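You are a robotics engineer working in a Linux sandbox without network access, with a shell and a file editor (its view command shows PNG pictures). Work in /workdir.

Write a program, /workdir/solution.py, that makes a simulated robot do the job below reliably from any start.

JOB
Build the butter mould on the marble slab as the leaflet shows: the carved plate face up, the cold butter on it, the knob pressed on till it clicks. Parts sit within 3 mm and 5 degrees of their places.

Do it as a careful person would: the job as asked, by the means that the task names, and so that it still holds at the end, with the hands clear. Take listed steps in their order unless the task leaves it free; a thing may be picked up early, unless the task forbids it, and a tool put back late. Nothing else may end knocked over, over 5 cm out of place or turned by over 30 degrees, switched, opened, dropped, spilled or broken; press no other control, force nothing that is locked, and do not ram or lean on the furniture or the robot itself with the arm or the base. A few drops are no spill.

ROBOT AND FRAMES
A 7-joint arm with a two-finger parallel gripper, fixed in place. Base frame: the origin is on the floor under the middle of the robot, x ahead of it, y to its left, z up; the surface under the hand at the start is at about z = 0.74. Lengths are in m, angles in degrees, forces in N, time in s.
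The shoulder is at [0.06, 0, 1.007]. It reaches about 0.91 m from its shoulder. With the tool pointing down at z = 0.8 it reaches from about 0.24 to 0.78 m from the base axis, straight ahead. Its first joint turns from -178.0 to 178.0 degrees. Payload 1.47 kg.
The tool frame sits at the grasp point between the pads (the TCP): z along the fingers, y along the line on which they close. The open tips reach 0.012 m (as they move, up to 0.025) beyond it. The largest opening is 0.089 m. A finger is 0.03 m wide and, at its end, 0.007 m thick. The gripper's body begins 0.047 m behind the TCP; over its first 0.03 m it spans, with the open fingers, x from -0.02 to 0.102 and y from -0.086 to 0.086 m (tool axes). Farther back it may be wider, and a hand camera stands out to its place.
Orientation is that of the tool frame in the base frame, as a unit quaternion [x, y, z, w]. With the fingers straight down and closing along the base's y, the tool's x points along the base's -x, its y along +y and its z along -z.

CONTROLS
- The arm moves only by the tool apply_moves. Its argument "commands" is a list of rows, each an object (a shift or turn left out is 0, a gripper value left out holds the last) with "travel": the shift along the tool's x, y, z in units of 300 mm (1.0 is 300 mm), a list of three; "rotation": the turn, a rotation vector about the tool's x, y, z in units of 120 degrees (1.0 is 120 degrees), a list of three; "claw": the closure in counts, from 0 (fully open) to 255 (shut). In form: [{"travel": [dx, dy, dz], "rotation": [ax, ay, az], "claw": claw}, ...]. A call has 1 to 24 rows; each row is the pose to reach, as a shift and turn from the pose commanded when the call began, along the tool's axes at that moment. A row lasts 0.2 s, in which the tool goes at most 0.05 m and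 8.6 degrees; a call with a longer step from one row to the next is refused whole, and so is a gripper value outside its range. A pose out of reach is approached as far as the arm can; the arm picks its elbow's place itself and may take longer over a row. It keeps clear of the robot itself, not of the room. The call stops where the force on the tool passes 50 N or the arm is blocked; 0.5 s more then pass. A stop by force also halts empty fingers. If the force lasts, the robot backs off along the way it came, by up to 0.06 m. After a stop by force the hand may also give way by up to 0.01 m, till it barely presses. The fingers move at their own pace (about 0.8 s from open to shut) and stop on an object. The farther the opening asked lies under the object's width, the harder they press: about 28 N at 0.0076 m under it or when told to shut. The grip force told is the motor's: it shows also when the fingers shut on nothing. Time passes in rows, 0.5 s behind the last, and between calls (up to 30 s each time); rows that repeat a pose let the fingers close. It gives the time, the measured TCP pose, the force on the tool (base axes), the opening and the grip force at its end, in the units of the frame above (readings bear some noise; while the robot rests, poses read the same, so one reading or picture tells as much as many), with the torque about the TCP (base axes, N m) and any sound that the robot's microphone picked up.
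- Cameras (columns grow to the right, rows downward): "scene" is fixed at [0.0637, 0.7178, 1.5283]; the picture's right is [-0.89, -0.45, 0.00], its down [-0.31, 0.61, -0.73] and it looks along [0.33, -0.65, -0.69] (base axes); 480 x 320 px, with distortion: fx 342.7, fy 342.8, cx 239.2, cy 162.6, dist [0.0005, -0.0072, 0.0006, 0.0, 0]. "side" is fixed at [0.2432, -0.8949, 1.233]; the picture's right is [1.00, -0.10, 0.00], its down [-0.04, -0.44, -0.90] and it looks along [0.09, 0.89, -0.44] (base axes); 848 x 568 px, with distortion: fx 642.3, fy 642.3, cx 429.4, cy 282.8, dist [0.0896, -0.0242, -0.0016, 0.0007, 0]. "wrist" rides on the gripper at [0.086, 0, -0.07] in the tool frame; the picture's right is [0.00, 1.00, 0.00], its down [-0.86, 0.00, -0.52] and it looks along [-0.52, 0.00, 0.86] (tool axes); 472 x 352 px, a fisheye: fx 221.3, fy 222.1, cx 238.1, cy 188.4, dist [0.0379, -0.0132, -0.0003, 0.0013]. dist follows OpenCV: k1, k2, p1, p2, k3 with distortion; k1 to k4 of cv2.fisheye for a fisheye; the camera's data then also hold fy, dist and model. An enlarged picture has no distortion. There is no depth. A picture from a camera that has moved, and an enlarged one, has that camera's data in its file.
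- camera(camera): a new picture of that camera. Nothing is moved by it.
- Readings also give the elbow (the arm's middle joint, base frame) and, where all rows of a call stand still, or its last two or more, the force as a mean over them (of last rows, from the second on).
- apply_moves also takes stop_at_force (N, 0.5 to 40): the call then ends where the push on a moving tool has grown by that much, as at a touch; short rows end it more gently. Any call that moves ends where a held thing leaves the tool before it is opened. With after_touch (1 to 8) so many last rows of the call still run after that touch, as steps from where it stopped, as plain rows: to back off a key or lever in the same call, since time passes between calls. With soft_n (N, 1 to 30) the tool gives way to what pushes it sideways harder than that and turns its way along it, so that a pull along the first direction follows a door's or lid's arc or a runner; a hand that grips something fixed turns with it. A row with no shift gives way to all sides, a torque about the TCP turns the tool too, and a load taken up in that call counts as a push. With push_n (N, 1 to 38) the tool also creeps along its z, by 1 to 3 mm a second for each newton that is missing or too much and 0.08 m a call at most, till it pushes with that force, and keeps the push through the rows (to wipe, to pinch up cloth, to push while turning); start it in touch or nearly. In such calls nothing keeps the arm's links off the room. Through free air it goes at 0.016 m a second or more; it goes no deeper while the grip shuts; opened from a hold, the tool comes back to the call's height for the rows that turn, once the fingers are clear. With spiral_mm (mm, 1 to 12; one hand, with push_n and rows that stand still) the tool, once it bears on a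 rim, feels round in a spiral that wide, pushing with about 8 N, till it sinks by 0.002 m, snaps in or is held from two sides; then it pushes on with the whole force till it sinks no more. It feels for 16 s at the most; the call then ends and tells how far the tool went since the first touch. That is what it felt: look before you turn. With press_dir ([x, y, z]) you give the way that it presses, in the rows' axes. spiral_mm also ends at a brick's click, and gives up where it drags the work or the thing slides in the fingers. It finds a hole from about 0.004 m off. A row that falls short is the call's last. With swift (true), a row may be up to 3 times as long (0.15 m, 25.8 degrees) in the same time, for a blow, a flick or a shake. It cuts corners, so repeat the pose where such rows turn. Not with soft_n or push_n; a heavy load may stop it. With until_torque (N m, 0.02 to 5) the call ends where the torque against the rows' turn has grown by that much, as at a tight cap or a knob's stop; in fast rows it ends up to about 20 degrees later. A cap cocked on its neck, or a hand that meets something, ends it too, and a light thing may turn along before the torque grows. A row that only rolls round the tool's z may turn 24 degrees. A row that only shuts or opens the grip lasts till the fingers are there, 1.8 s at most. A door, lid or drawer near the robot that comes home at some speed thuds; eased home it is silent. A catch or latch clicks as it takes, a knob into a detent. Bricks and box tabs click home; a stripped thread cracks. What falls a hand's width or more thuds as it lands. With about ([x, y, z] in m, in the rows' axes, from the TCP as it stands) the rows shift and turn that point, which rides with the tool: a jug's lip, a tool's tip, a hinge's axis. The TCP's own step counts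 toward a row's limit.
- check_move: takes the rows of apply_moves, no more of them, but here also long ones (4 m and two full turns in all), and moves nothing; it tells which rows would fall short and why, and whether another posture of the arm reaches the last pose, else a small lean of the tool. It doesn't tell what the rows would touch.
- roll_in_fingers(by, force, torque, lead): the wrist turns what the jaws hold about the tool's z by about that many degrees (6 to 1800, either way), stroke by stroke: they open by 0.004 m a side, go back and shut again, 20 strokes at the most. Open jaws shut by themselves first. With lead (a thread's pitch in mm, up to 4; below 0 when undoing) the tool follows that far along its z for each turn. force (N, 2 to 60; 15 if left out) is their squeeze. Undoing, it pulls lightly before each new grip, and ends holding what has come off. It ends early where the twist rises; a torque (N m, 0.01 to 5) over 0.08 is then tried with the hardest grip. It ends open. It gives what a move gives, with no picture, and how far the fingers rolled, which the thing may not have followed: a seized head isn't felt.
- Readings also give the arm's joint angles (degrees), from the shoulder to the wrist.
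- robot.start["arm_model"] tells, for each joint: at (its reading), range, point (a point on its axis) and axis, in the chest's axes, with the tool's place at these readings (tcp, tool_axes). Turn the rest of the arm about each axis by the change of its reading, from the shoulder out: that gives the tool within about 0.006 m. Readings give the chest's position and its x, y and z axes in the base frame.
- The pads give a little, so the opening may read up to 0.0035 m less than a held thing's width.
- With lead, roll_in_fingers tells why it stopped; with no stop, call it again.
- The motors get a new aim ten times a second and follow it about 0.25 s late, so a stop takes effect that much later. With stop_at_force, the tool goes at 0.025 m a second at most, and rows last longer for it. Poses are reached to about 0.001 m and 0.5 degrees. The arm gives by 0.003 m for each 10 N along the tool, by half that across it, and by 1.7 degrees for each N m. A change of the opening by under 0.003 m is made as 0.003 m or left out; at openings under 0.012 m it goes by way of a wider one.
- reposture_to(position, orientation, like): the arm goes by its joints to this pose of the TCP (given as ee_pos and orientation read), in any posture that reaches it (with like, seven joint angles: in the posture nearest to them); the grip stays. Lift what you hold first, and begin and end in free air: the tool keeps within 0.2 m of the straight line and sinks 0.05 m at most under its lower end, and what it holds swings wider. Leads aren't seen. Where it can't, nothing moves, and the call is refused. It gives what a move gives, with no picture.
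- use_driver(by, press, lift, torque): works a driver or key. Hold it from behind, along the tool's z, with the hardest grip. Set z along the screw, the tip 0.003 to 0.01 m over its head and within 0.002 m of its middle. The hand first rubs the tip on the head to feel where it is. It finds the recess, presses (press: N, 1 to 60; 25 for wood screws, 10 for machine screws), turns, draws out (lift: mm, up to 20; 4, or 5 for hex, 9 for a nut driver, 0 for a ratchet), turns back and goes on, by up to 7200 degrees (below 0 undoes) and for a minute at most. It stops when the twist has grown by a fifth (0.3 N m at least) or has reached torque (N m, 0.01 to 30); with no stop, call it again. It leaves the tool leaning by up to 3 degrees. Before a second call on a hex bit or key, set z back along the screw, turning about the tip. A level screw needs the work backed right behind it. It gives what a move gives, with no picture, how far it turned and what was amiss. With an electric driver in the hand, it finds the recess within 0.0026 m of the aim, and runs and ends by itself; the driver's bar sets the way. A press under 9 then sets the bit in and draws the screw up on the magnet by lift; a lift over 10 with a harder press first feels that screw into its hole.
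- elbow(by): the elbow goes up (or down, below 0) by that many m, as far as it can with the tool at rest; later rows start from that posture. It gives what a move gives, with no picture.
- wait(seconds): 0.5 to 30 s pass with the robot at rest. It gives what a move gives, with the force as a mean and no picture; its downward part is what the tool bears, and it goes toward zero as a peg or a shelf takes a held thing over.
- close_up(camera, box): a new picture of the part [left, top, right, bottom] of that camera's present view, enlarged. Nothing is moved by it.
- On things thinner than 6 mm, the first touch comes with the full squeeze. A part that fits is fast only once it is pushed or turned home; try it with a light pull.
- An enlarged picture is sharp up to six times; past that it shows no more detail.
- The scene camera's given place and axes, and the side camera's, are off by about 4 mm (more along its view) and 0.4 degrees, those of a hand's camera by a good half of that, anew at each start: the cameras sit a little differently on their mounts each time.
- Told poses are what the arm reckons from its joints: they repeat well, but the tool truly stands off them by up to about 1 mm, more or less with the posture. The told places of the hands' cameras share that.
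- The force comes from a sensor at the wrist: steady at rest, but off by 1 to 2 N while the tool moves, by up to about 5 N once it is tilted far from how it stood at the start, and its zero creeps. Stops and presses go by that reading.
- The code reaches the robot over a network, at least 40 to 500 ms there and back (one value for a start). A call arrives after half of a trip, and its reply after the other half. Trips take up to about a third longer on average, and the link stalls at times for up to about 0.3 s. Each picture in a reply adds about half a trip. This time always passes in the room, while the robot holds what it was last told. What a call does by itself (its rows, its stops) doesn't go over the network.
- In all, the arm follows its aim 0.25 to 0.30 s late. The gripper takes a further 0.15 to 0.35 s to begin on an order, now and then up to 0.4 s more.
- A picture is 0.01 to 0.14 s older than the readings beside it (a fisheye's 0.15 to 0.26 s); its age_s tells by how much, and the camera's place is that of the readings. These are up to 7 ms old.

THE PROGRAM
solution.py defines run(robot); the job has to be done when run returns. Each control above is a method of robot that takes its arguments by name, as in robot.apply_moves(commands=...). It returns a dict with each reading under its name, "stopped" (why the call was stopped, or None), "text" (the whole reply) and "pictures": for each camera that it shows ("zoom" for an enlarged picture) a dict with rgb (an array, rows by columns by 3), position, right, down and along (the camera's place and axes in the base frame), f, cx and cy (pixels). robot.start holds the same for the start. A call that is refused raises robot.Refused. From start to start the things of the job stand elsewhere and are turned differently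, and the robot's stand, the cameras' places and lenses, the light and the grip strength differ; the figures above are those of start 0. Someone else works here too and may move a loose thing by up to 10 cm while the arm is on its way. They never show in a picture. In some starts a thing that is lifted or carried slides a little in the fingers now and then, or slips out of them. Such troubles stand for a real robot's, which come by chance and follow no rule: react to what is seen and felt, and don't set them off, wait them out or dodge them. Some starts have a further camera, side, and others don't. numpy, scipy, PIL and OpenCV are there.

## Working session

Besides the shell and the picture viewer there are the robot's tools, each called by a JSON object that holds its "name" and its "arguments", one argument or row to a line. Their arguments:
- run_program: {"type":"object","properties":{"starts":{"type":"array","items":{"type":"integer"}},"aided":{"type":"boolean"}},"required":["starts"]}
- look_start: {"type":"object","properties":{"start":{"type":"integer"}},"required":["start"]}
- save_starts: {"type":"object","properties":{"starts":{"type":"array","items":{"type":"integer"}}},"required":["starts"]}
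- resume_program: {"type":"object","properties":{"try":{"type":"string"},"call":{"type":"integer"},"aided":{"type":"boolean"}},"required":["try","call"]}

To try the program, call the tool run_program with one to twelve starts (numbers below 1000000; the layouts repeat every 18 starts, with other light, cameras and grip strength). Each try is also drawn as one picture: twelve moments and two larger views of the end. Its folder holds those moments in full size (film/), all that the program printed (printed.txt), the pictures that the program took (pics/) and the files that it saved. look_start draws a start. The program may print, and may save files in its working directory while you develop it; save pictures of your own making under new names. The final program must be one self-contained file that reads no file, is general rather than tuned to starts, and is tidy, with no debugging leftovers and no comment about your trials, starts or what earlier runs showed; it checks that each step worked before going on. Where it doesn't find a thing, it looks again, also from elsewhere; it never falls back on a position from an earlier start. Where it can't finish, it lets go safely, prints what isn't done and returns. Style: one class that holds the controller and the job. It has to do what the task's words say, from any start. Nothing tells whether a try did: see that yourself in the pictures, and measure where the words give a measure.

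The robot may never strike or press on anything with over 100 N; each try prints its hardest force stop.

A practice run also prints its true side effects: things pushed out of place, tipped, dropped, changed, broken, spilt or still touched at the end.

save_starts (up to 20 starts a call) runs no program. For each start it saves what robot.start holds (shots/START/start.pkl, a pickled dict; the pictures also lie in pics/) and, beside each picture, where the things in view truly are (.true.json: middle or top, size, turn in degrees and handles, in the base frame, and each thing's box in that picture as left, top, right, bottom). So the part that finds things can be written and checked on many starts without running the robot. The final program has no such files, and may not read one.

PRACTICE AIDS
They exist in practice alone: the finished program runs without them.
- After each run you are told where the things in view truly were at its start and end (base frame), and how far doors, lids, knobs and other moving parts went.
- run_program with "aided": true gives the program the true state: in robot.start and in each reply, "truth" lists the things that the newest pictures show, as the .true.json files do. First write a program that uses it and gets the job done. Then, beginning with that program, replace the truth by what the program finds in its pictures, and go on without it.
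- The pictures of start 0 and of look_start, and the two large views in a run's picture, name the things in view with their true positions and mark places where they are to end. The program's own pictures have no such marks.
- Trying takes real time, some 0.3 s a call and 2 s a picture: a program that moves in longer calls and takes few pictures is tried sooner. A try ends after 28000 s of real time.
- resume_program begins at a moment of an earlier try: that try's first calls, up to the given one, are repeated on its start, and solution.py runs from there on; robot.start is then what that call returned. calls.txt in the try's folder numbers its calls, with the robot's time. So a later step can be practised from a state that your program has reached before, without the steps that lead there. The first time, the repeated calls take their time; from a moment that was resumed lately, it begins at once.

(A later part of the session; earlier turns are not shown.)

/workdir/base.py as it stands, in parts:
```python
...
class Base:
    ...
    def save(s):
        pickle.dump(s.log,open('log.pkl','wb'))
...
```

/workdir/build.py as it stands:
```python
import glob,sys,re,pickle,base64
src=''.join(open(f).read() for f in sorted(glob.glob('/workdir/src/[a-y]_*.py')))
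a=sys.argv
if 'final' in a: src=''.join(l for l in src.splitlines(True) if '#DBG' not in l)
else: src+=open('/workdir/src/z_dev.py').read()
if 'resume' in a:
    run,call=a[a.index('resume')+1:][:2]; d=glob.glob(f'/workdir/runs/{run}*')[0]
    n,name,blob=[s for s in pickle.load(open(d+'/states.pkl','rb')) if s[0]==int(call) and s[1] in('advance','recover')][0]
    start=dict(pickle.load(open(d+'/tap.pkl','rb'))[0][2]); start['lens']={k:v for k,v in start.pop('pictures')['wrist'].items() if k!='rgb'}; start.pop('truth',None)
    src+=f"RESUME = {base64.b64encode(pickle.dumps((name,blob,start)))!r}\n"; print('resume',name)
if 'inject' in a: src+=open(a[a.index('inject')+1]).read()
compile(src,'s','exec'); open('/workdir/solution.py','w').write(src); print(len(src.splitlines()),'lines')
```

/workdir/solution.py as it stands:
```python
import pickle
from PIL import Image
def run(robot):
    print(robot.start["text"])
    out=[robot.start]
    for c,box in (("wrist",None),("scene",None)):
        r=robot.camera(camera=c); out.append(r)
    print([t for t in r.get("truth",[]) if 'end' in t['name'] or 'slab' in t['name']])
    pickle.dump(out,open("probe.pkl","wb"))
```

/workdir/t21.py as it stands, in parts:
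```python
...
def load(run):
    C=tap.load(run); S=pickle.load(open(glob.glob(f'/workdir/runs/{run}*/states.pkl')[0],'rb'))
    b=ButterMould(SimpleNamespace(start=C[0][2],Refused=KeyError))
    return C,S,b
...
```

View /workdir/v/a.png

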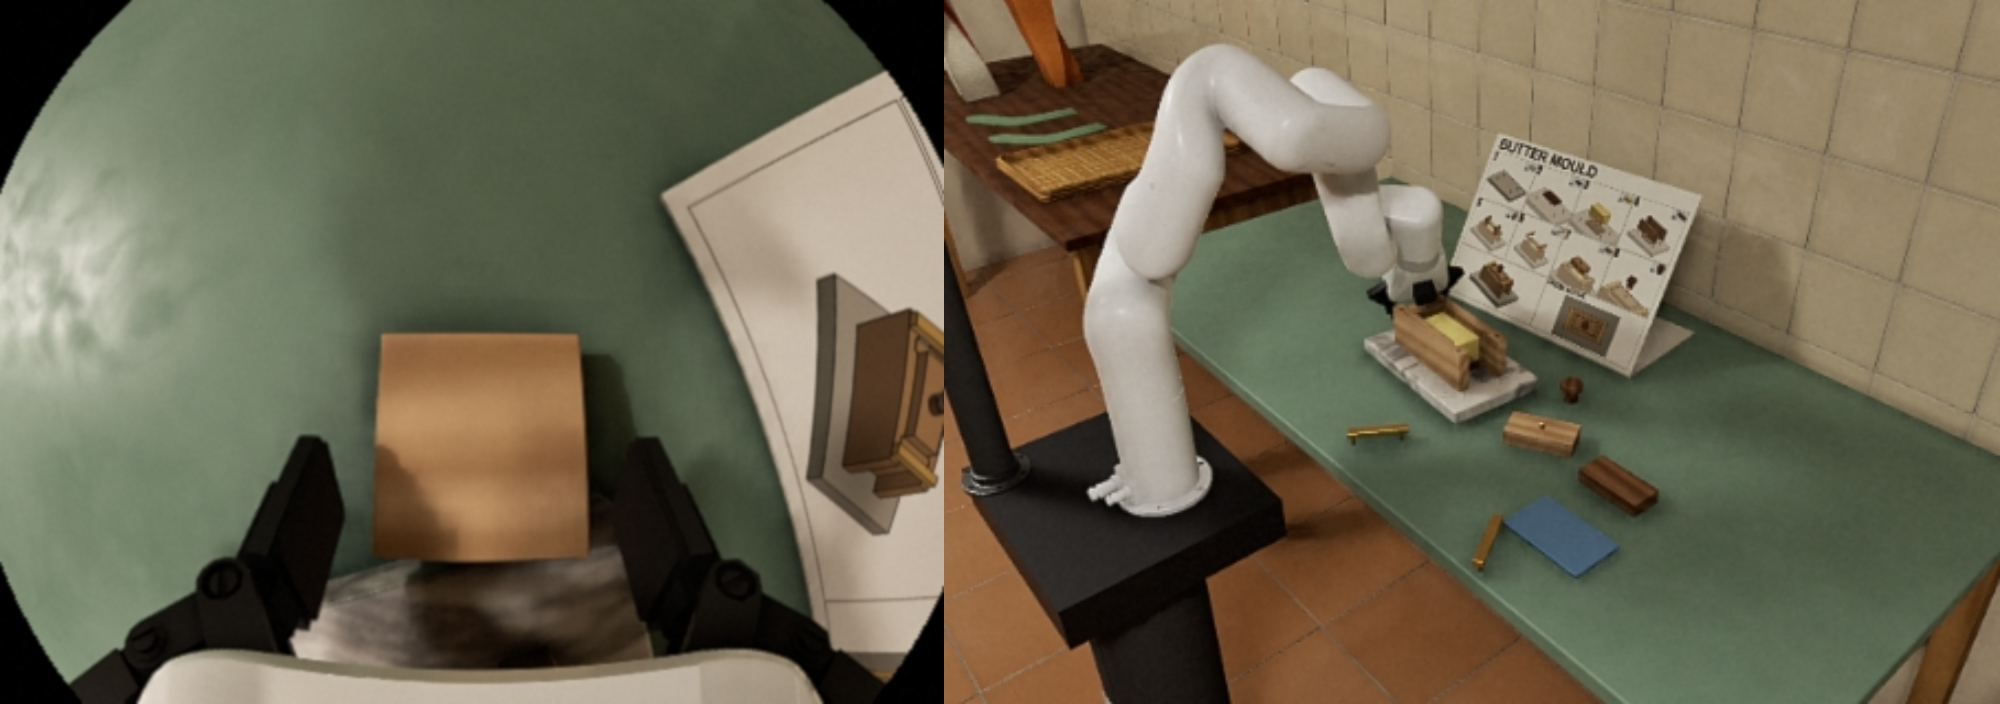

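```bash
cd /workdir && python3 build.py final && diff final_v1.py solution.py; grep -c -E "DBG|self\.log|truth|pickle|traceback" solution.py; awk 'length>120' solution.py | wc -l; cp solution.py final_v2.py; sha256sum solution.py
```

```text
1938 lines
68a69,70
> PRESS_DRIFT = 0.6 * MM  # how far the press takes the butter outward, as the arm gives
> CENTRED = 1.6 * MM  # how far off the slab's middle the press may leave the block
1069c1071,1072
<             return [self.raised(floor, SIZE["plate"][2] * MM)]
---
>             inward = self.unit((self.shoulder - self.mould.pose[:3, 3]) * (1, 1, 0)) @ self.mould.pose[:3, :3]
>             return [floor @ self.pose(PRESS_DRIFT * inward + SIZE["plate"][2] * MM * UP)]
1522,1523c1525,1528
<                 self.build_mould()
<                 return
---
>                 break
>             if member.kind in ("block", "knob") and fitted.support > 0.6:  # the press shifts them
>                 member.seat = np.linalg.inv(self.mould.pose) @ fitted.pose
>         self.build_mould()
1778a1784,1799
>     def centre_block(self, block):
>         """Draws the block to the slab's middle, by closing the fingers on the knob from there."""
>         width = SIZE["knob"][1] * MM
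>         x, y, _ = (block.pose - self.mould.pose)[:3, 3]
>         tips = np.r_[self.mould.pose[:2, 3], block.pose[2, 3] + (SIZE["block"][2] + 14) * MM]
>         tools = [self.hand_pose(tips + self.tip_depth(width) * UP, np.arctan2(y, x) + turn * DEG) for turn in (90, 270)]
>         tool = min(tools, key=lambda tool: self.awkwardness(tool, width + 0.018, self.obstacles()))
>         self.grip(width + 0.018)
>         if not self.travel(self.raised(tool, 0.04)):
>             raise InterruptedError("the way to the mould is not free")
>         if self.glide(tool, 0.004, stop_at_force=4):
>             self.grip(width + 6 * MM)
>             self.grip(width - MM)
>             self.grip(width + 0.018)
>         self.lift(0.04, 0.008)
> 
1846a1868,1880
>     def finish(self):
>         """Tells whether the whole mould is in order, after centring the block if the press has shifted it."""
>         for tries_left in (3, 2, 1, 0):
>             if not self.check():
>                 return False
>             block = self.members()[ORDER.index("block")]
>             off = np.linalg.norm((block.pose - self.mould.pose)[:2, 3])
>             if off < (CENTRED if tries_left else 3 * MM):
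>                 return True
>             if tries_left:
>                 self.centre_block(block)
>         raise RuntimeError("the block does not stay in the middle")
> 
1876c1910
<                 elif self.check():
---
>                 elif self.finish():
0
0
e5f2a31b420753abdafba5d941ff5c27743a892b8b40d0c35c275d9744e46192  solution.py
```

{"name": "run_program", "arguments": {
  "starts": [212,213,214,215,216,217,218,219,220,221,222,223]
}}

```text
start 212: the program ran to its end; ended at 481 s after 317 calls; force stops 0; side effects: none; picture: runs/048_start212/film.png
truly, at the start (base frame, m): marble slab middle [0.43, 0.0, 0.761], turned -90.0 degrees; grooved side middle [0.415, 0.326, 0.773], turned -93.0 degrees; end board middle [0.564, 0.285, 0.773], turned -122.0 degrees; brass staple middle [0.295, -0.158, 0.752], turned 96.0 degrees; grooved side middle [0.281, 0.081, 0.773], turned 111.0 degrees; end board middle [0.497, 0.212, 0.773], turned -90.0 degrees; brass staple middle [0.571, -0.1, 0.752], turned 4.0 degrees; carved plate middle [0.521, -0.22, 0.746], turned -64.0 degrees; cold butter middle [0.291, -0.382, 0.767], turned -108.0 degrees; pressing block middle [0.668, -0.344, 0.756], turned -88.0 degrees; wooden knob middle [0.558, 0.097, 0.757], turned 57.0 degrees; leaflet middle [0.723, 0.029, 0.873], turned -90.0 degrees; staple rest middle [0.46, -0.36, 0.751], turned -90.0 degrees; butter tile middle [0.343, -0.361, 0.743], turned -118.0 degrees
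truly, at the end (base frame, m): marble slab middle [0.43, 0.0, 0.761], turned -90.0 degrees; grooved side middle [0.465, 0.0, 0.797], turned -90.0 degrees; end board middle [0.429, -0.059, 0.797], turned 89.0 degrees; brass staple middle [0.429, 0.078, 0.826], turned -91.0 degrees; grooved side middle [0.395, 0.0, 0.797], turned 90.0 degrees; end board middle [0.429, 0.059, 0.797], turned -91.0 degrees; brass staple middle [0.43, -0.078, 0.826], turned 89.0 degrees; carved plate middle [0.43, 0.0, 0.77], turned -90.0 degrees; cold butter middle [0.43, 0.001, 0.797], turned -90.0 degrees; pressing block middle [0.431, 0.0, 0.834], turned -90.0 degrees; wooden knob middle [0.431, 0.0, 0.859], turned 57.0 degrees; leaflet middle [0.723, 0.029, 0.873], turned -90.0 degrees
The butter mould is built.

start 213: the program ran to its end; ended at 524 s after 335 calls; force stops 0; side effects: none; picture: runs/048_start213/film.png
truly, at the start (base frame, m): marble slab middle [0.525, 0.043, 0.761], turned 76.0 degrees; grooved side middle [0.434, 0.31, 0.773], turned 60.0 degrees; end board middle [0.648, 0.274, 0.773], turned -122.0 degrees; brass staple middle [0.302, -0.243, 0.752], turned 150.0 degrees; grooved side middle [0.323, 0.291, 0.773], turned 101.0 degrees; end board middle [0.625, 0.219, 0.773], turned -93.0 degrees; brass staple middle [0.646, -0.243, 0.752], turned 172.0 degrees; carved plate middle [0.323, -0.108, 0.746], turned -79.0 degrees; cold butter middle [0.396, -0.327, 0.766], turned -116.0 degrees; pressing block middle [0.4, -0.17, 0.756], turned -89.0 degrees; wooden knob middle [0.34, 0.014, 0.757], turned 45.0 degrees; butter tile middle [0.364, -0.391, 0.743], turned -109.0 degrees; staple rest middle [0.51, -0.36, 0.751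], turned -90.0 degrees
truly, at the end (base frame, m): marble slab middle [0.525, 0.043, 0.761], turned 76.0 degrees; grooved side middle [0.559, 0.035, 0.797], turned -104.0 degrees; end board middle [0.51, -0.014, 0.797], turned -104.0 degrees; brass staple middle [0.544, 0.119, 0.826], turned -104.0 degrees; grooved side middle [0.491, 0.052, 0.797], turned 76.0 degrees; end board middle [0.539, 0.101, 0.797], turned -104.0 degrees; brass staple middle [0.506, -0.033, 0.826], turned -104.0 degrees; carved plate middle [0.524, 0.042, 0.77], turned -104.0 degrees; cold butter middle [0.526, 0.042, 0.797], turned -104.0 degrees; pressing block middle [0.525, 0.044, 0.834], turned -104.0 degrees; wooden knob middle [0.525, 0.044, 0.859], turned 61.0 degrees; leaflet middle [0.808, -0.08, 0.873], turned -94.0 degrees; staple rest middle [0.51, -0.36, 0.751], turned -90.0 degrees
Looking again: the side slipped out of the fingers.
The butter mould is built.

start 214: the program ran to its end; ended at 494 s after 296 calls; force stops 0; side effects: none; picture: runs/048_start214/film.png
truly, at the start (base frame, m): marble slab middle [0.52, 0.062, 0.761], turned -167.0 degrees; grooved side middle [0.402, 0.35, 0.773], turned -169.0 degrees; end board middle [0.603, 0.435, 0.773], turned -124.0 degrees; brass staple middle [0.318, -0.004, 0.752], turned -56.0 degrees; grooved side middle [0.341, 0.158, 0.773], turned -87.0 degrees; end board middle [0.563, 0.335, 0.773], turned -100.0 degrees; brass staple middle [0.617, -0.36, 0.752], turned 136.0 degrees; carved plate middle [0.353, -0.147, 0.746], turned -33.0 degrees; cold butter middle [0.368, -0.306, 0.766], turned -135.0 degrees; pressing block middle [0.461, -0.14, 0.756], turned -97.0 degrees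; wooden knob middle [0.598, -0.087, 0.757], turned -7.0 degrees; staple rest middle [0.51, -0.26, 0.751], turned -90.0 degrees; butter tile middle [0.419, -0.315, 0.743], turned -82.0 degrees; leaflet middle [0.82, 0.059, 0.873], turned -78.0 degrees
truly, at the end (base frame, m): marble slab middle [0.52, 0.062, 0.761], turned -167.0 degrees; grooved side middle [0.529, 0.028, 0.797], turned -167.0 degrees; end board middle [0.463, 0.048, 0.797], turned -167.0 degrees; brass staple middle [0.444, 0.044, 0.826], turned 13.0 degrees; grooved side middle [0.513, 0.096, 0.797], turned 14.0 degrees; end board middle [0.578, 0.077, 0.797], turned -167.0 degrees; brass staple middle [0.597, 0.081, 0.826], turned -167.0 degrees; carved plate middle [0.52, 0.062, 0.77], turned 13.0 degrees; cold butter middle [0.52, 0.062, 0.797], turned -167.0 degrees; pressing block middle [0.52, 0.063, 0.834], turned 13.0 degrees; wooden knob middle [0.52, 0.063, 0.859], turned 6.0 degrees; staple rest middle [0.51, -0.26, 0.751], turned -90.0 degrees; leaflet middle [0.82, 0.059, 0.873], turned -78.0 degrees; butter tile middle [0.419, -0.315, 0.743], turned -82.0 degrees
The butter mould is built.

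start 215: the program ran to its end; ended at 554 s after 309 calls; force stops 0; side effects: none; picture: runs/048_start215/film.png
truly, at the start (base frame, m): marble slab middle [0.426, 0.035, 0.761], turned -8.0 degrees; grooved side middle [0.339, 0.285, 0.773], turned -103.0 degrees; end board middle [0.435, 0.368, 0.773], turned -108.0 degrees; brass staple middle [0.498, -0.444, 0.752], turned -126.0 degrees; grooved side middle [0.716, 0.259, 0.773], turned 125.0 degrees; end board middle [0.54, 0.239, 0.773], turned -100.0 degrees; brass staple middle [0.583, -0.455, 0.752], turned 11.0 degrees; carved plate middle [0.387, -0.164, 0.746], turned 137.0 degrees; cold butter middle [0.344, -0.422, 0.767], turned 149.0 degrees; pressing block middle [0.58, -0.171, 0.756], turned -76.0 degrees; wooden knob middle [0.483, -0.136, 0.757], turned 126.0 degrees; staple rest middle [0.51, -0.36, 0.751], turned -90.0 degrees; leaflet middle [0.773, -0.124, 0.873], turned -89.0 degrees; butter tile middle [0.387, -0.406, 0.743], turned -80.0 degrees
truly, at the end (base frame, m): marble slab middle [0.426, 0.035, 0.761], turned -8.0 degrees; grooved side middle [0.421, 0.0, 0.797], turned 171.0 degrees; end board middle [0.485, 0.025, 0.797], turned 172.0 degrees; brass staple middle [0.349, 0.047, 0.826], turned -8.0 degrees; grooved side middle [0.431, 0.069, 0.797], turned -9.0 degrees; end board middle [0.368, 0.044, 0.797], turned 172.0 degrees; brass staple middle [0.503, 0.023, 0.826], turned -8.0 degrees; carved plate middle [0.426, 0.035, 0.77], turned 172.0 degrees; cold butter middle [0.425, 0.035, 0.797], turned 172.0 degrees; pressing block middle [0.427, 0.034, 0.834], turned -8.0 degrees; wooden knob middle [0.427, 0.034, 0.859], turned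 148.0 degrees
The butter mould is built.

start 216: the program ran to its end; ended at 687 s after 360 calls; force stops 0; side effects: none; picture: runs/048_start216/film.png
truly, at the start (base frame, m): marble slab middle [0.471, 0.11, 0.761], turned 80.0 degrees; grooved side middle [0.311, 0.238, 0.773], turned 108.0 degrees; end board middle [0.624, 0.295, 0.773], turned -79.0 degrees; brass staple middle [0.555, -0.271, 0.752], turned -127.0 degrees; grooved side middle [0.519, 0.47, 0.773], turned 9.0 degrees; end board middle [0.543, 0.372, 0.773], turned -54.0 degrees; brass staple middle [0.287, -0.132, 0.752], turned -89.0 degrees; carved plate middle [0.505, -0.132, 0.746], turned 128.0 degrees; cold butter middle [0.342, -0.404, 0.765], turned 58.0 degrees; pressing block middle [0.304, 0.046, 0.756], turned -73.0 degrees; wooden knob middle [0.279, -0.06, 0.757], turned -127.0 degrees; leaflet middle [0.708, 0.04, 0.873], turned -84.0 degrees
truly, at the end (base frame, m): marble slab middle [0.471, 0.11, 0.761], turned 80.0 degrees; grooved side middle [0.436, 0.116, 0.797], turned 80.0 degrees; end board middle [0.482, 0.168, 0.797], turned 80.0 degrees; brass staple middle [0.457, 0.033, 0.826], turned -100.0 degrees; grooved side middle [0.505, 0.104, 0.797], turned -100.0 degrees; end board middle [0.46, 0.051, 0.797], turned -101.0 degrees; brass staple middle [0.484, 0.187, 0.826], turned -101.0 degrees; carved plate middle [0.47, 0.11, 0.77], turned 80.0 degrees; cold butter middle [0.471, 0.11, 0.797], turned 80.0 degrees; pressing block middle [0.471, 0.11, 0.834], turned -100.0 degrees; wooden knob middle [0.471, 0.11, 0.859], turned -106.0 degrees; leaflet middle [0.708, 0.04, 0.873], turned -84.0 degrees; staple rest middle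 [0.46, -0.26, 0.751], turned -90.0 degrees
Looking again: the side slipped out of the fingers.
Looking again: the side slipped out of the fingers.
The butter mould is built.

start 217: the program ran to its end; ended at 515 s after 312 calls; force stops 0; side effects: none; picture: runs/048_start217/film.png
truly, at the start (base frame, m): marble slab middle [0.253, 0.358, 0.761], turned 126.0 degrees; grooved side middle [0.009, 0.518, 0.773], turned -60.0 degrees; end board middle [0.118, 0.72, 0.773], turned -6.0 degrees; brass staple middle [0.41, 0.435, 0.752], turned 176.0 degrees; grooved side middle [0.231, 0.617, 0.773], turned -137.0 degrees; end board middle [0.089, 0.644, 0.773], turned -58.0 degrees; brass staple middle [0.661, 0.308, 0.752], turned 57.0 degrees; carved plate middle [0.382, 0.118, 0.746], turned 142.0 degrees; cold butter middle [0.553, 0.098, 0.767], turned -150.0 degrees; pressing block middle [0.34, 0.573, 0.756], turned 114.0 degrees; wooden knob middle [0.512, 0.388, 0.757], turned -157.0 degrees; leaflet middle [0.437, 0.715, 0.873], turned -45.0 degrees
truly, at the end (base frame, m): marble slab middle [0.253, 0.358, 0.761], turned 126.0 degrees; grooved side middle [0.281, 0.379, 0.797], turned -54.0 degrees; end board middle [0.288, 0.311, 0.797], turned -53.0 degrees; brass staple middle [0.299, 0.296, 0.826], turned 127.0 degrees; grooved side middle [0.225, 0.337, 0.797], turned 126.0 degrees; end board middle [0.218, 0.406, 0.797], turned -53.0 degrees; brass staple middle [0.206, 0.421, 0.826], turned 127.0 degrees; carved plate middle [0.253, 0.358, 0.77], turned 126.0 degrees; cold butter middle [0.254, 0.358, 0.797], turned -53.0 degrees; pressing block middle [0.253, 0.359, 0.834], turned 126.0 degrees; wooden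 knob middle [0.253, 0.359, 0.859], turned -151.0 degrees
The butter mould is built.

start 218: the program ran to its end; ended at 620 s after 335 calls; force stops 0; side effects: none; picture: runs/048_start218/film.png
truly, at the start (base frame, m): marble slab middle [0.529, -0.078, 0.761], turned 1.0 degrees; grooved side middle [0.486, 0.152, 0.773], turned 48.0 degrees; end board middle [0.599, 0.105, 0.773], turned -93.0 degrees; brass staple middle [0.551, -0.228, 0.752], turned 72.0 degrees; grooved side middle [0.439, 0.324, 0.773], turned 134.0 degrees; end board middle [0.575, 0.029, 0.773], turned -85.0 degrees; brass staple middle [0.654, -0.346, 0.752], turned -125.0 degrees; carved plate middle [0.445, -0.333, 0.746], turned 30.0 degrees; cold butter middle [0.411, -0.55, 0.766], turned 46.0 degrees; pressing block middle [0.544, -0.338, 0.756], turned -89.0 degrees; wooden knob middle [0.363, -0.231, 0.757], turned 168.0 degrees; staple rest middle [0.56, -0.46, 0.751], turned -90.0 degrees; butter tile middle [0.426, -0.478, 0.743], turned -87.0 degrees
truly, at the end (base frame, m): marble slab middle [0.529, -0.078, 0.761], turned 1.0 degrees; grooved side middle [0.529, -0.043, 0.797], turned 1.0 degrees; end board middle [0.471, -0.079, 0.797], turned -180.0 degrees; brass staple middle [0.607, -0.076, 0.826], turned 1.0 degrees; grooved side middle [0.53, -0.113, 0.797], turned -179.0 degrees; end board middle [0.589, -0.077, 0.797], turned -179.0 degrees; brass staple middle [0.452, -0.079, 0.826], turned -180.0 degrees; carved plate middle [0.53, -0.079, 0.77], turned 1.0 degrees; cold butter middle [0.528, -0.079, 0.797], turned -179.0 degrees; pressing block middle [0.53, -0.078, 0.834], turned 1.0 degrees; wooden knob middle [0.53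, -0.078, 0.859], turned -160.0 degrees; leaflet middle [0.846, -0.01, 0.873], turned -83.0 degrees; staple rest middle [0.56, -0.46, 0.751], turned -90.0 degrees; butter tile middle [0.426, -0.478, 0.743], turned -87.0 degrees
Looking again: the butter slipped out of the fingers.
The butter mould is built.

start 219: the program ran to its end; ended at 496 s after 304 calls; force stops 0; side effects: none; picture: runs/048_start219/film.png
truly, at the start (base frame, m): marble slab middle [0.446, 0.06, 0.761], turned 176.0 degrees; grooved side middle [0.332, 0.28, 0.773], turned 81.0 degrees; end board middle [0.563, 0.308, 0.773], turned -70.0 degrees; brass staple middle [0.41, -0.171, 0.752], turned -59.0 degrees; grooved side middle [0.577, 0.403, 0.773], turned 175.0 degrees; end board middle [0.458, 0.203, 0.773], turned -70.0 degrees; brass staple middle [0.343, -0.388, 0.756], turned -105.0 degrees; carved plate middle [0.31, -0.126, 0.746], turned 89.0 degrees; cold butter middle [0.669, -0.318, 0.761], turned 86.0 degrees; pressing block middle [0.538, -0.347, 0.756], turned 101.0 degrees; wooden knob middle [0.278, -0.237, 0.757], turned 69.0 degrees; staple rest middle [0.46, -0.36, 0.751], turned -90.0 degrees; butter tile middle [0.358, -0.404, 0.743], turned -93.0 degrees
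truly, at the end (base frame, m): marble slab middle [0.446, 0.06, 0.761], turned 176.0 degrees; grooved side middle [0.449, 0.095, 0.797], turned -5.0 degrees; end board middle [0.506, 0.056, 0.797], turned 176.0 degrees; brass staple middle [0.368, 0.066, 0.826], turned -5.0 degrees; grooved side middle [0.444, 0.025, 0.797], turned 175.0 degrees; end board middle [0.388, 0.065, 0.797], turned -4.0 degrees; brass staple middle [0.523, 0.054, 0.826], turned -4.0 degrees; carved plate middle [0.446, 0.06, 0.77], turned 176.0 degrees; cold butter middle [0.445, 0.06, 0.797], turned 176.0 degrees; pressing block middle [0.447, 0.061, 0.834], turned 176.0 degrees; wooden knob middle [0.447, 0.061, 0.859], turned 125.0 degrees; leaflet middle [0.768, 0.017, 0.873], turned -77.0 degrees
The butter mould is built.

start 220: the program ran to its end; ended at 586 s after 323 calls; force stops 0; side effects: none; picture: runs/048_start220/film.png
truly, at the start (base frame, m): marble slab middle [0.463, 0.092, 0.761], turned -16.0 degrees; grooved side middle [0.426, 0.353, 0.773], turned -86.0 degrees; end board middle [0.63, 0.251, 0.773], turned -61.0 degrees; brass staple middle [0.642, -0.114, 0.752], turned -3.0 degrees; grooved side middle [0.338, 0.326, 0.773], turned -107.0 degrees; end board middle [0.51, 0.297, 0.773], turned -102.0 degrees; brass staple middle [0.552, -0.426, 0.752], turned -61.0 degrees; carved plate middle [0.393, -0.115, 0.746], turned -62.0 degrees; cold butter middle [0.3, -0.355, 0.765], turned 92.0 degrees; pressing block middle [0.517, -0.16, 0.756], turned -40.0 degrees; wooden knob middle [0.687, -0.345, 0.757], turned 109.0 degrees; staple rest middle [0.51, -0.31, 0.751], turned -90.0 degrees; butter tile middle [0.352, -0.315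, 0.743], turned -86.0 degrees
truly, at the end (base frame, m): marble slab middle [0.463, 0.092, 0.761], turned -16.0 degrees; grooved side middle [0.473, 0.125, 0.797], turned -16.0 degrees; end board middle [0.407, 0.109, 0.797], turned -16.0 degrees; brass staple middle [0.389, 0.114, 0.826], turned -16.0 degrees; grooved side middle [0.454, 0.059, 0.797], turned 164.0 degrees; end board middle [0.521, 0.076, 0.797], turned 164.0 degrees; brass staple middle [0.538, 0.07, 0.826], turned -16.0 degrees; carved plate middle [0.463, 0.092, 0.77], turned -16.0 degrees; cold butter middle [0.462, 0.092, 0.797], turned 164.0 degrees; pressing block middle [0.464, 0.092, 0.834], turned -16.0 degrees; wooden knob middle [0.464, 0.092, 0.859], turned 153.0 degrees; leaflet middle [0.791, -0.035, 0.873], turned -89.0 degrees
The butter mould is built.

start 221: the program ran to its end; ended at 545 s after 304 calls; force stops 0; side effects: none; picture: runs/048_start221/film.png
truly, at the start (base frame, m): marble slab middle [0.55, 0.002, 0.761], turned -111.0 degrees; grooved side middle [0.367, 0.014, 0.773], turned 97.0 degrees; end board middle [0.589, 0.298, 0.773], turned -83.0 degrees; brass staple middle [0.473, -0.49, 0.756], turned -175.0 degrees; grooved side middle [0.431, 0.215, 0.773], turned 20.0 degrees; end board middle [0.591, 0.194, 0.773], turned -101.0 degrees; brass staple middle [0.676, -0.299, 0.752], turned 99.0 degrees; carved plate middle [0.477, -0.278, 0.746], turned 41.0 degrees; cold butter middle [0.351, -0.453, 0.761], turned 88.0 degrees; pressing block middle [0.756, -0.376, 0.756], turned -178.0 degrees; wooden knob middle [0.606, -0.203, 0.757], turned -143.0 degrees; butter tile middle [0.452, -0.442, 0.743], turned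 -81.0 degrees; staple rest middle [0.56, -0.41, 0.751], turned -90.0 degrees
truly, at the end (base frame, m): marble slab middle [0.55, 0.002, 0.761], turned -111.0 degrees; grooved side middle [0.517, 0.014, 0.797], turned 69.0 degrees; end board middle [0.528, -0.053, 0.797], turned -111.0 degrees; brass staple middle [0.577, 0.075, 0.826], turned -111.0 degrees; grooved side middle [0.583, -0.011, 0.797], turned -111.0 degrees; end board middle [0.571, 0.057, 0.797], turned -111.0 degrees; brass staple middle [0.522, -0.071, 0.826], turned 70.0 degrees; carved plate middle [0.55, 0.001, 0.77], turned 69.0 degrees; cold butter middle [0.55, 0.002, 0.797], turned 69.0 degrees; pressing block middle [0.551, 0.002, 0.834], turned -111.0 degrees; wooden knob middle [0.551, 0.002, 0.859], turned -134.0 degrees; leaflet middle [0.871, -0.103, 0.873], turned -86.0 degrees
The butter mould is built.

start 222: the program ran to its end; ended at 462 s after 295 calls; force stops 0; side effects: none; picture: runs/048_start222/film.png
truly, at the start (base frame, m): marble slab middle [0.514, -0.004, 0.761], turned 90.0 degrees; grooved side middle [0.547, 0.339, 0.773], turned 180.0 degrees; end board middle [0.475, 0.24, 0.773], turned -111.0 degrees; brass staple middle [0.344, -0.207, 0.752], turned 105.0 degrees; grooved side middle [0.342, 0.189, 0.773], turned 103.0 degrees; end board middle [0.467, 0.187, 0.773], turned -93.0 degrees; brass staple middle [0.637, -0.311, 0.752], turned 113.0 degrees; carved plate middle [0.525, -0.252, 0.746], turned -178.0 degrees; cold butter middle [0.35, -0.38, 0.766], turned 173.0 degrees; pressing block middle [0.36, -0.048, 0.756], turned -131.0 degrees; wooden knob middle [0.66, -0.14, 0.757], turned -30.0 degrees;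 butter tile middle [0.403, -0.369, 0.743], turned -103.0 degrees; staple rest middle [0.51, -0.41, 0.751], turned -90.0 degrees
truly, at the end (base frame, m): marble slab middle [0.514, -0.004, 0.761], turned 90.0 degrees; grooved side middle [0.55, -0.004, 0.797], turned -89.0 degrees; end board middle [0.515, -0.064, 0.797], turned -89.0 degrees; brass staple middle [0.515, -0.083, 0.826], turned 91.0 degrees; grooved side middle [0.479, -0.005, 0.797], turned 91.0 degrees; end board middle [0.514, 0.055, 0.797], turned -89.0 degrees; brass staple middle [0.513, 0.073, 0.826], turned -90.0 degrees; carved plate middle [0.515, -0.004, 0.77], turned -90.0 degrees; cold butter middle [0.516, -0.005, 0.797], turned -89.0 degrees; pressing block middle [0.515, -0.005, 0.834], turned -90.0 degrees; wooden knob middle [0.515, -0.005, 0.859], turned 0.0 degrees; leaflet middle [0.825, -0.074, 0.873], turned -95.0 degrees
The butter mould is built.

start 223: the program ran to its end; ended at 485 s after 301 calls; force stops 0; side effects: none; picture: runs/048_start223/film.png
truly, at the start (base frame, m): marble slab middle [0.434, 0.1, 0.761], turned -20.0 degrees; grooved side middle [0.321, 0.317, 0.773], turned -57.0 degrees; end board middle [0.505, 0.412, 0.773], turned -101.0 degrees; brass staple middle [0.514, -0.279, 0.756], turned -147.0 degrees; grooved side middle [0.447, 0.363, 0.773], turned -90.0 degrees; end board middle [0.529, 0.313, 0.773], turned -60.0 degrees; brass staple middle [0.269, -0.189, 0.752], turned 27.0 degrees; carved plate middle [0.394, -0.125, 0.746], turned -104.0 degrees; cold butter middle [0.305, -0.349, 0.766], turned 68.0 degrees; pressing block middle [0.626, -0.223, 0.756], turned 67.0 degrees; wooden knob middle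 [0.606, -0.075, 0.757], turned 177.0 degrees; leaflet middle [0.751, 0.227, 0.873], turned -86.0 degrees; staple rest middle [0.465, -0.296, 0.751], turned -105.0 degrees
truly, at the end (base frame, m): marble slab middle [0.434, 0.1, 0.761], turned -20.0 degrees; grooved side middle [0.447, 0.133, 0.797], turned -21.0 degrees; end board middle [0.491, 0.079, 0.797], turned 160.0 degrees; brass staple middle [0.508, 0.072, 0.826], turned -21.0 degrees; grooved side middle [0.423, 0.067, 0.797], turned 159.0 degrees; end board middle [0.379, 0.12, 0.797], turned -21.0 degrees; brass staple middle [0.362, 0.127, 0.826], turned 160.0 degrees; carved plate middle [0.435, 0.1, 0.77], turned -20.0 degrees; cold butter middle [0.434, 0.1, 0.797], turned 159.0 degrees; pressing block middle [0.435, 0.099, 0.834], turned 159.0 degrees; wooden knob middle [0.435, 0.099, 0.859], turned -173.0 degrees; leaflet middle [0.751, 0.227, 0.873], turned -86.0 degrees
The butter mould is built.
```

```bash
cd /workdir && ls runs/048_start212; cat > t74.py <<'E'
import numpy as np
# slab x,y,yaw; sides; ends; staples; plate; butter; block (mm), copied from the replies
D={212:[(430,0,-90),(465,0),(395,0),(429,-59),(429,59),(429,78),(430,-78),(430,0),(430,1),(431,0)],
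213:[(525,43,76),(559,35),(491,52),(510,-14),(539,101),(544,119),(506,-33),(524,42),(526,42),(525,44)],
214:[(520,62,-167),(529,28),(513,96),(463,48),(578,77),(444,44),(597,81),(520,62),(520,62),(520,63)],
215:[(426,35,-8),(421,0),(431,69),(485,25),(368,44),(349,47),(503,23),(426,35),(425,35),(427,34)],
216:[(471,110,80),(436,116),(505,104),(482,168),(460,51),(457,33),(484,187),(470,110),(471,110),(471,110)],
217:[(253,358,126),(281,379),(225,337),(288,311),(218,406),(299,296),(206,421),(253,358),(254,358),(253,359)],
218:[(529,-78,1),(529,-43),(530,-113),(471,-79),(589,-77),(607,-76),(452,-79),(530,-79),(528,-79),(530,-78)],
219:[(446,60,176),(449,95),(444,25),(506,56),(388,65),(368,66),(523,54),(446,60),(445,60),(447,61)],
220:[(463,92,-16),(473,125),(454,59),(407,109),(521,76),(389,114),(538,70),(463,92),(462,92),(464,92)],
221:[(550,2,-111),(517,14),(583,-11),(528,-53),(571,57),(577,75),(522,-71),(550,1),(550,2),(551,2)],
222:[(514,-4,90),(550,-4),(479,-5),(515,-64),(514,55),(515,-83),(513,73),(515,-4),(516,-5),(515,-5)],
223:[(434,100,-20),(447,133),(423,67),(491,79),(379,120),(508,72),(362,127),(435,100),(434,100),(435,99)]}
N=[(0,35)]*2+[(59.2,0)]*2+[(78,0)]*2+[(0,0)]*3
for k,(s,*P) in D.items():
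    y=np.radians(s[2]); R=np.array([[np.cos(y),np.sin(y)],[-np.sin(y),np.cos(y)]])
    print(k,[round(float(np.hypot(*(np.abs(R@(np.array(p)-s[:2]))-n))),1) for p,n in zip(P,N)])
E
python3 t74.py; python3 - <<'E'
from PIL import Image, ImageDraw
import glob,json,numpy as np
slab={212:(430,0),213:(525,43),214:(520,62),215:(426,35),216:(471,110),217:(253,358),218:(529,-78),219:(446,60),220:(463,92),221:(550,2),222:(514,-4),223:(434,100)}
W,H=250,220; im=Image.new('RGB',(W*6,H*4))
for k,(s,xy) in enumerate(slab.items()):
    fs=sorted(glob.glob(f'/workdir/runs/048_start{s}/pics/*_zoom.json'))
    near=[f for f in fs if (p:=json.load(open(f))['position'])[2]<.92 and np.hypot(p[0]*1000-xy[0],p[1]*1000-xy[1])<110]
    for r,f in enumerate((near[1],fs[-1])):
        p=Image.open(f[:-4]+'png').convert('RGB'); p.thumbnail((W,H)); ImageDraw.Draw(p).text((3,3),str(s),fill='red'); im.paste(p,(W*(k%6),H*(k//6+2*r)))
im.save('/workdir/v/a.png')
E
```

```text
calls.txt
film
film.png
pics
printed.txt
solution.py
212 [0.0, 0.0, 1.0, 1.0, 1.0, 0.0, 0.0, 1.0, 1.0]
213 [0.5, 0.5, 0.8, 0.6, 0.3, 0.3, 1.4, 1.4, 1.0]
214 [1.1, 0.9, 1.0, 1.7, 0.5, 1.8, 0.0, 0.0, 1.0]
215 [0.4, 0.7, 1.8, 1.0, 1.2, 1.2, 0.0, 1.0, 1.4]
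216 [0.5, 0.5, 0.8, 1.0, 0.5, 0.6, 1.0, 0.0, 0.0]
217 [0.5, 0.5, 0.9, 0.2, 1.1, 1.2, 0.0, 1.0, 1.0]
218 [0.6, 0.4, 1.2, 0.8, 0.6, 1.1, 1.4, 1.4, 1.0]
219 [0.6, 0.4, 1.0, 1.4, 0.6, 1.0, 0.0, 1.0, 1.4]
220 [0.7, 0.9, 1.1, 1.1, 1.1, 0.5, 0.0, 1.0, 1.0]
221 [0.6, 0.6, 0.8, 0.3, 1.0, 0.2, 1.0, 0.0, 1.0]
222 [1.0, 1.0, 1.3, 0.2, 1.4, 1.4, 1.0, 2.2, 1.4]
223 [1.0, 1.0, 1.6, 0.7, 1.5, 1.3, 1.0, 0.0, 1.4]
```

View /workdir/v/a.png

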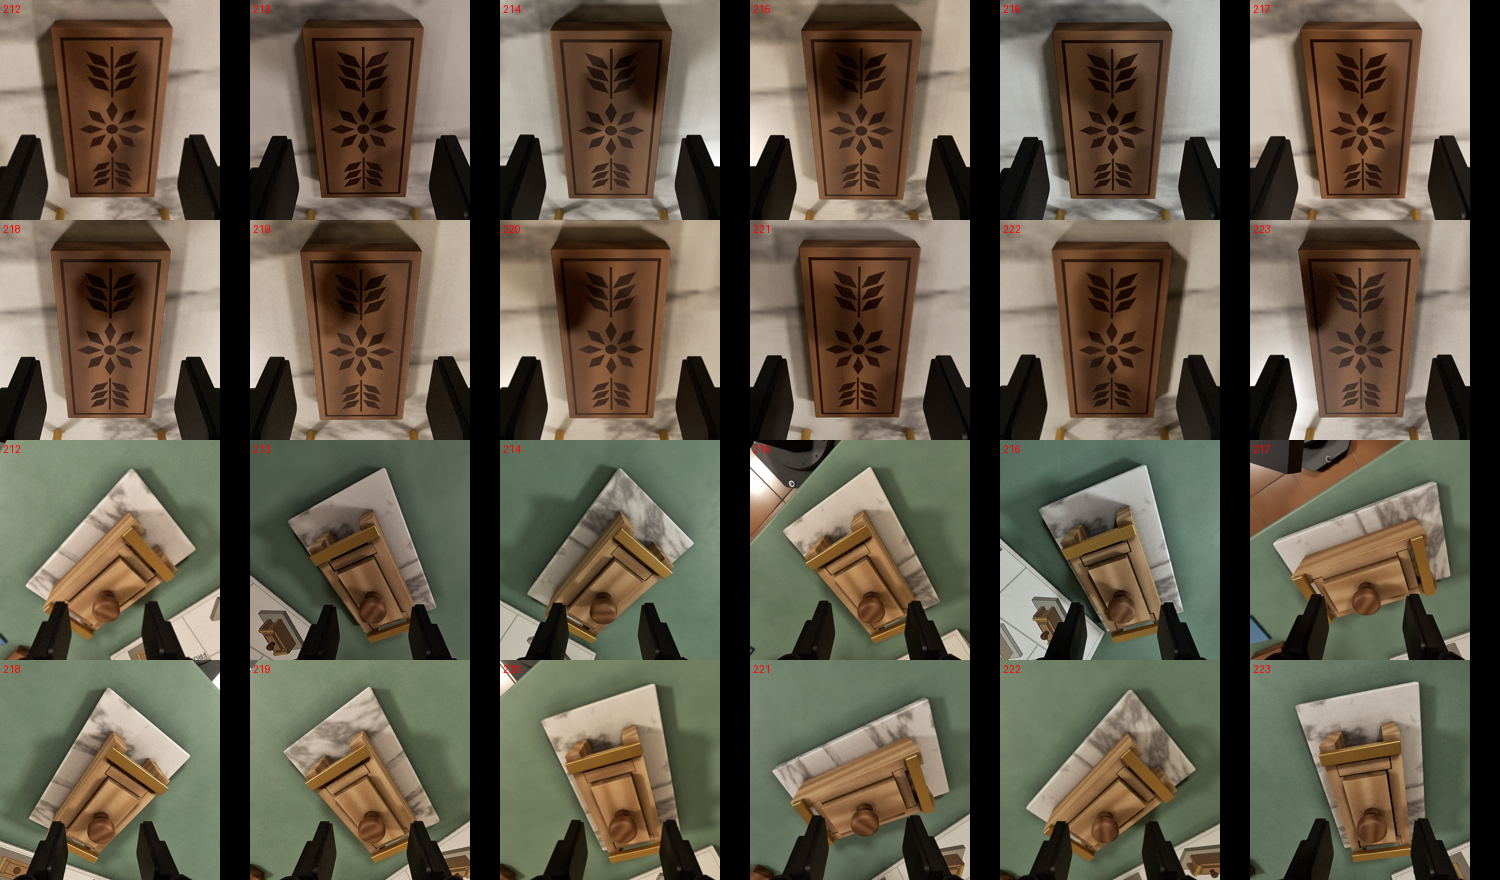

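{"name": "run_program", "arguments": {
  "starts": [224,225,226,227,228,229]
}}

```text
start 224: the program ran to its end; ended at 578 s after 332 calls; force stops 0; side effects: none; picture: runs/049_start224/film.png
truly, at the start (base frame, m): marble slab middle [0.472, 0.066, 0.761], turned -169.0 degrees; grooved side middle [0.392, 0.374, 0.773], turned -107.0 degrees; end board middle [0.6, 0.348, 0.773], turned -88.0 degrees; brass staple middle [0.51, -0.214, 0.752], turned -149.0 degrees; grooved side middle [0.466, 0.295, 0.773], turned -91.0 degrees; end board middle [0.523, 0.2, 0.773], turned -89.0 degrees; brass staple middle [0.545, -0.084, 0.752], turned -127.0 degrees; carved plate middle [0.61, -0.321, 0.746], turned -95.0 degrees; cold butter middle [0.305, -0.169, 0.761], turned -90.0 degrees; pressing block middle [0.429, -0.102, 0.756], turned 8.0 degrees; wooden knob middle [0.422, -0.505, 0.757], turned 174.0 degrees; staple rest middle [0.51, -0.36, 0.751], turned -90.0 degrees; leaflet middle [0.807, -0.071, 0.873], turned -91.0 degrees; butter tile middle [0.39, -0.37, 0.743], turned -90.0 degrees
truly, at the end (base frame, m): marble slab middle [0.472, 0.066, 0.761], turned -169.0 degrees; grooved side middle [0.479, 0.032, 0.797], turned -169.0 degrees; end board middle [0.415, 0.056, 0.797], turned -169.0 degrees; brass staple middle [0.396, 0.052, 0.826], turned -169.0 degrees; grooved side middle [0.466, 0.101, 0.797], turned 11.0 degrees; end board middle [0.531, 0.079, 0.797], turned -169.0 degrees; brass staple middle [0.549, 0.082, 0.826], turned -169.0 degrees; carved plate middle [0.472, 0.066, 0.77], turned 11.0 degrees; cold butter middle [0.471, 0.066, 0.797], turned 11.0 degrees; pressing block middle [0.472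, 0.066, 0.834], turned 11.0 degrees; wooden knob middle [0.472, 0.066, 0.859], turned -115.0 degrees; leaflet middle [0.807, -0.071, 0.873], turned -91.0 degrees; staple rest middle [0.51, -0.36, 0.751], turned -90.0 degrees
The butter mould is built.

start 225: the program ran to its end; ended at 668 s after 361 calls; force stops 0; side effects: none; picture: runs/049_start225/film.png
truly, at the start (base frame, m): marble slab middle [0.381, 0.091, 0.761], turned -84.0 degrees; grooved side middle [0.48, 0.465, 0.773], turned 77.0 degrees; end board middle [0.568, 0.427, 0.773], turned -68.0 degrees; brass staple middle [0.698, -0.274, 0.752], turned 136.0 degrees; grooved side middle [0.658, 0.367, 0.773], turned 89.0 degrees; end board middle [0.514, 0.295, 0.773], turned -86.0 degrees; brass staple middle [0.43, -0.38, 0.752], turned -47.0 degrees; carved plate middle [0.603, -0.066, 0.746], turned -165.0 degrees; cold butter middle [0.315, -0.285, 0.765], turned -175.0 degrees; pressing block middle [0.537, 0.185, 0.756], turned -114.0 degrees; wooden knob middle [0.403, -0.175, 0.757], turned -177.0 degrees; leaflet middle [0.823, 0.111, 0.873], turned -85.0 degrees; staple rest middle [0.51, -0.26, 0.751], turned -90.0 degrees
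truly, at the end (base frame, m): marble slab middle [0.381, 0.091, 0.761], turned -84.0 degrees; grooved side middle [0.415, 0.095, 0.797], turned -84.0 degrees; end board middle [0.374, 0.15, 0.797], turned -84.0 degrees; brass staple middle [0.388, 0.014, 0.826], turned 95.0 degrees; grooved side middle [0.346, 0.088, 0.797], turned 96.0 degrees; end board middle [0.386, 0.032, 0.797], turned -84.0 degrees; brass staple middle [0.373, 0.169, 0.826], turned 96.0 degrees; carved plate middle [0.381, 0.091, 0.77], turned 95.0 degrees; cold butter middle [0.382, 0.091, 0.797], turned -85.0 degrees; pressing block middle [0.381, 0.092, 0.834], turned -84.0 degrees; wooden knob middle [0.381, 0.092, 0.859], turned -141.0 degrees
Looking again: the plate slipped out of the fingers.
The butter mould is built.

start 226: the program ran to its end; ended at 484 s after 316 calls; force stops 0; side effects: none; picture: runs/049_start226/film.png
truly, at the start (base frame, m): marble slab middle [0.591, -0.147, 0.761], turned -84.0 degrees; grooved side middle [0.419, 0.275, 0.773], turned 116.0 degrees; end board middle [0.718, 0.221, 0.773], turned -100.0 degrees; brass staple middle [0.666, -0.362, 0.752], turned -13.0 degrees; grooved side middle [0.515, 0.219, 0.773], turned -99.0 degrees; end board middle [0.585, 0.179, 0.773], turned -103.0 degrees; brass staple middle [0.556, -0.534, 0.752], turned 10.0 degrees; carved plate middle [0.375, -0.282, 0.746], turned -84.0 degrees; cold butter middle [0.421, -0.127, 0.761], turned 121.0 degrees; pressing block middle [0.357, -0.492, 0.756], turned -91.0 degrees; wooden knob middle [0.401, 0.034, 0.757], turned 165.0 degrees; butter tile middle [0.44, -0.42, 0.743], turned -90.0 degrees; staple rest middle [0.56,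 -0.41, 0.751], turned -90.0 degrees; leaflet middle [0.861, -0.035, 0.873], turned -95.0 degrees
truly, at the end (base frame, m): marble slab middle [0.591, -0.147, 0.761], turned -84.0 degrees; grooved side middle [0.556, -0.152, 0.797], turned 96.0 degrees; end board middle [0.597, -0.206, 0.797], turned -84.0 degrees; brass staple middle [0.599, -0.225, 0.826], turned 96.0 degrees; grooved side middle [0.626, -0.144, 0.797], turned -84.0 degrees; end board middle [0.583, -0.089, 0.797], turned -84.0 degrees; brass staple middle [0.582, -0.071, 0.826], turned 97.0 degrees; carved plate middle [0.591, -0.147, 0.77], turned -84.0 degrees; cold butter middle [0.591, -0.147, 0.797], turned 96.0 degrees; pressing block middle [0.591, -0.148, 0.834], turned -84.0 degrees; wooden knob middle [0.591, -0.148, 0.859], turned 141.0 degrees; leaflet middle [0.861, -0.035, 0.873], turned -95.0 degrees; staple rest middle [0.56, -0.41, 0.751], turned -90.0 degrees; butter tile middle [0.44, -0.42, 0.743], turned -90.0 degrees
The butter mould is built.

start 227: the program ran to its end; ended at 626 s after 301 calls; force stops 0; side effects: none; picture: runs/049_start227/film.png
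truly, at the start (base frame, m): marble slab middle [0.535, -0.033, 0.761], turned 85.0 degrees; grooved side middle [0.404, 0.099, 0.773], turned -85.0 degrees; end board middle [0.512, 0.239, 0.773], turned -60.0 degrees; brass staple middle [0.303, -0.38, 0.752], turned 121.0 degrees; grooved side middle [0.444, 0.367, 0.773], turned -143.0 degrees; end board middle [0.586, 0.177, 0.773], turned -104.0 degrees; brass staple middle [0.334, -0.112, 0.752], turned 57.0 degrees; carved plate middle [0.347, -0.261, 0.746], turned 70.0 degrees; cold butter middle [0.487, -0.533, 0.761], turned 14.0 degrees; pressing block middle [0.513, -0.264, 0.756], turned -61.0 degrees; wooden knob middle [0.621, -0.22, 0.757], turned -105.0 degrees; butter tile middle [0.39, -0.42, 0.743], turned -90.0 degrees; staple rest middle [0.51, -0.41, 0.751], turned -90.0 degrees
truly, at the end (base frame, m): marble slab middle [0.535, -0.033, 0.761], turned 85.0 degrees; grooved side middle [0.569, -0.036, 0.797], turned -95.0 degrees; end board middle [0.529, -0.091, 0.797], turned -94.0 degrees; brass staple middle [0.527, -0.11, 0.826], turned 85.0 degrees; grooved side middle [0.5, -0.03, 0.797], turned 85.0 degrees; end board middle [0.54, 0.026, 0.797], turned -95.0 degrees; brass staple middle [0.541, 0.045, 0.826], turned 85.0 degrees; carved plate middle [0.534, -0.033, 0.77], turned 85.0 degrees; cold butter middle [0.536, -0.034, 0.797], turned 85.0 degrees; pressing block middle [0.535, -0.032, 0.834], turned -95.0 degrees; wooden knob middle [0.535, -0.032, 0.859], turned -80.0 degrees; leaflet middle [0.811, -0.022, 0.873], turned -85.0 degrees
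The butter mould is built.

start 228: the program ran to its end; ended at 616 s after 324 calls; force stops 0; side effects: none; picture: runs/049_start228/film.png
truly, at the start (base frame, m): marble slab middle [0.409, 0.113, 0.761], turned -120.0 degrees; grooved side middle [0.328, 0.4, 0.773], turned -127.0 degrees; end board middle [0.539, 0.435, 0.773], turned -56.0 degrees; brass staple middle [0.627, -0.151, 0.752], turned -66.0 degrees; grooved side middle [0.415, 0.38, 0.773], turned -90.0 degrees; end board middle [0.575, 0.341, 0.773], turned -63.0 degrees; brass staple middle [0.7, -0.246, 0.752], turned -8.0 degrees; carved plate middle [0.307, -0.126, 0.746], turned -144.0 degrees; cold butter middle [0.27, -0.331, 0.764], turned -63.0 degrees; pressing block middle [0.437, -0.13, 0.756], turned -110.0 degrees; wooden knob middle [0.543, -0.133, 0.757], turned -57.0 degrees; staple rest middle [0.46, -0.26, 0.751], turned -90.0 degrees; butter tile middle [0.34, -0.27, 0.743], turned -90.0 degrees; leaflet middle [0.737, 0.109, 0.873], turned -89.0 degrees
truly, at the end (base frame, m): marble slab middle [0.409, 0.113, 0.761], turned -120.0 degrees; grooved side middle [0.379, 0.131, 0.797], turned 60.0 degrees; end board middle [0.38, 0.062, 0.797], turned -120.0 degrees; brass staple middle [0.37, 0.046, 0.826], turned 60.0 degrees; grooved side middle [0.44, 0.096, 0.797], turned -120.0 degrees; end board middle [0.439, 0.165, 0.797], turned -120.0 degrees; brass staple middle [0.449, 0.182, 0.826], turned 60.0 degrees; carved plate middle [0.409, 0.114, 0.77], turned -120.0 degrees; cold butter middle [0.408, 0.112, 0.797], turned 61.0 degrees; pressing block middle [0.41, 0.114, 0.834], turned -120.0 degrees; wooden knob middle [0.41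, 0.114, 0.859], turned -26.0 degrees; leaflet middle [0.737, 0.109, 0.873], turned -89.0 degrees
The butter mould is built.

start 229: the program ran to its end; ended at 607 s after 390 calls; force stops 0; side effects: none; picture: runs/049_start229/film.png
truly, at the start (base frame, m): marble slab middle [0.544, 0.106, 0.761], turned -166.0 degrees; grooved side middle [0.55, 0.393, 0.773], turned -52.0 degrees; end board middle [0.653, 0.308, 0.773], turned -127.0 degrees; brass staple middle [0.591, -0.065, 0.752], turned 110.0 degrees; grooved side middle [0.43, 0.324, 0.773], turned -68.0 degrees; end board middle [0.683, 0.252, 0.773], turned -84.0 degrees; brass staple middle [0.632, -0.26, 0.752], turned 1.0 degrees; carved plate middle [0.437, -0.126, 0.746], turned 168.0 degrees; cold butter middle [0.447, -0.282, 0.767], turned -12.0 degrees; pressing block middle [0.701, -0.198, 0.756], turned 86.0 degrees; wooden knob middle [0.582, -0.169, 0.757], turned -141.0 degrees
truly, at the end (base frame, m): marble slab middle [0.544, 0.106, 0.761], turned -166.0 degrees; grooved side middle [0.536, 0.14, 0.797], turned 14.0 degrees; end board middle [0.488, 0.091, 0.797], turned -166.0 degrees; brass staple middle [0.62, 0.125, 0.826], turned -166.0 degrees; grooved side middle [0.553, 0.072, 0.797], turned -166.0 degrees; end board middle [0.602, 0.12, 0.797], turned -166.0 degrees; brass staple middle [0.468, 0.086, 0.826], turned 14.0 degrees; carved plate middle [0.545, 0.106, 0.77], turned -166.0 degrees; cold butter middle [0.544, 0.106, 0.797], turned 15.0 degrees; pressing block middle [0.545, 0.106, 0.834], turned -166.0 degrees; wooden knob middle [0.545, 0.106, 0.859], turned -96.0 degrees; butter tile middle [0.492, -0.271, 0.743],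 turned -87.0 degrees; leaflet middle [0.913, 0.052, 0.873], turned -89.0 degrees
Looking again: the staple does not go in.
The butter mould is built.
```

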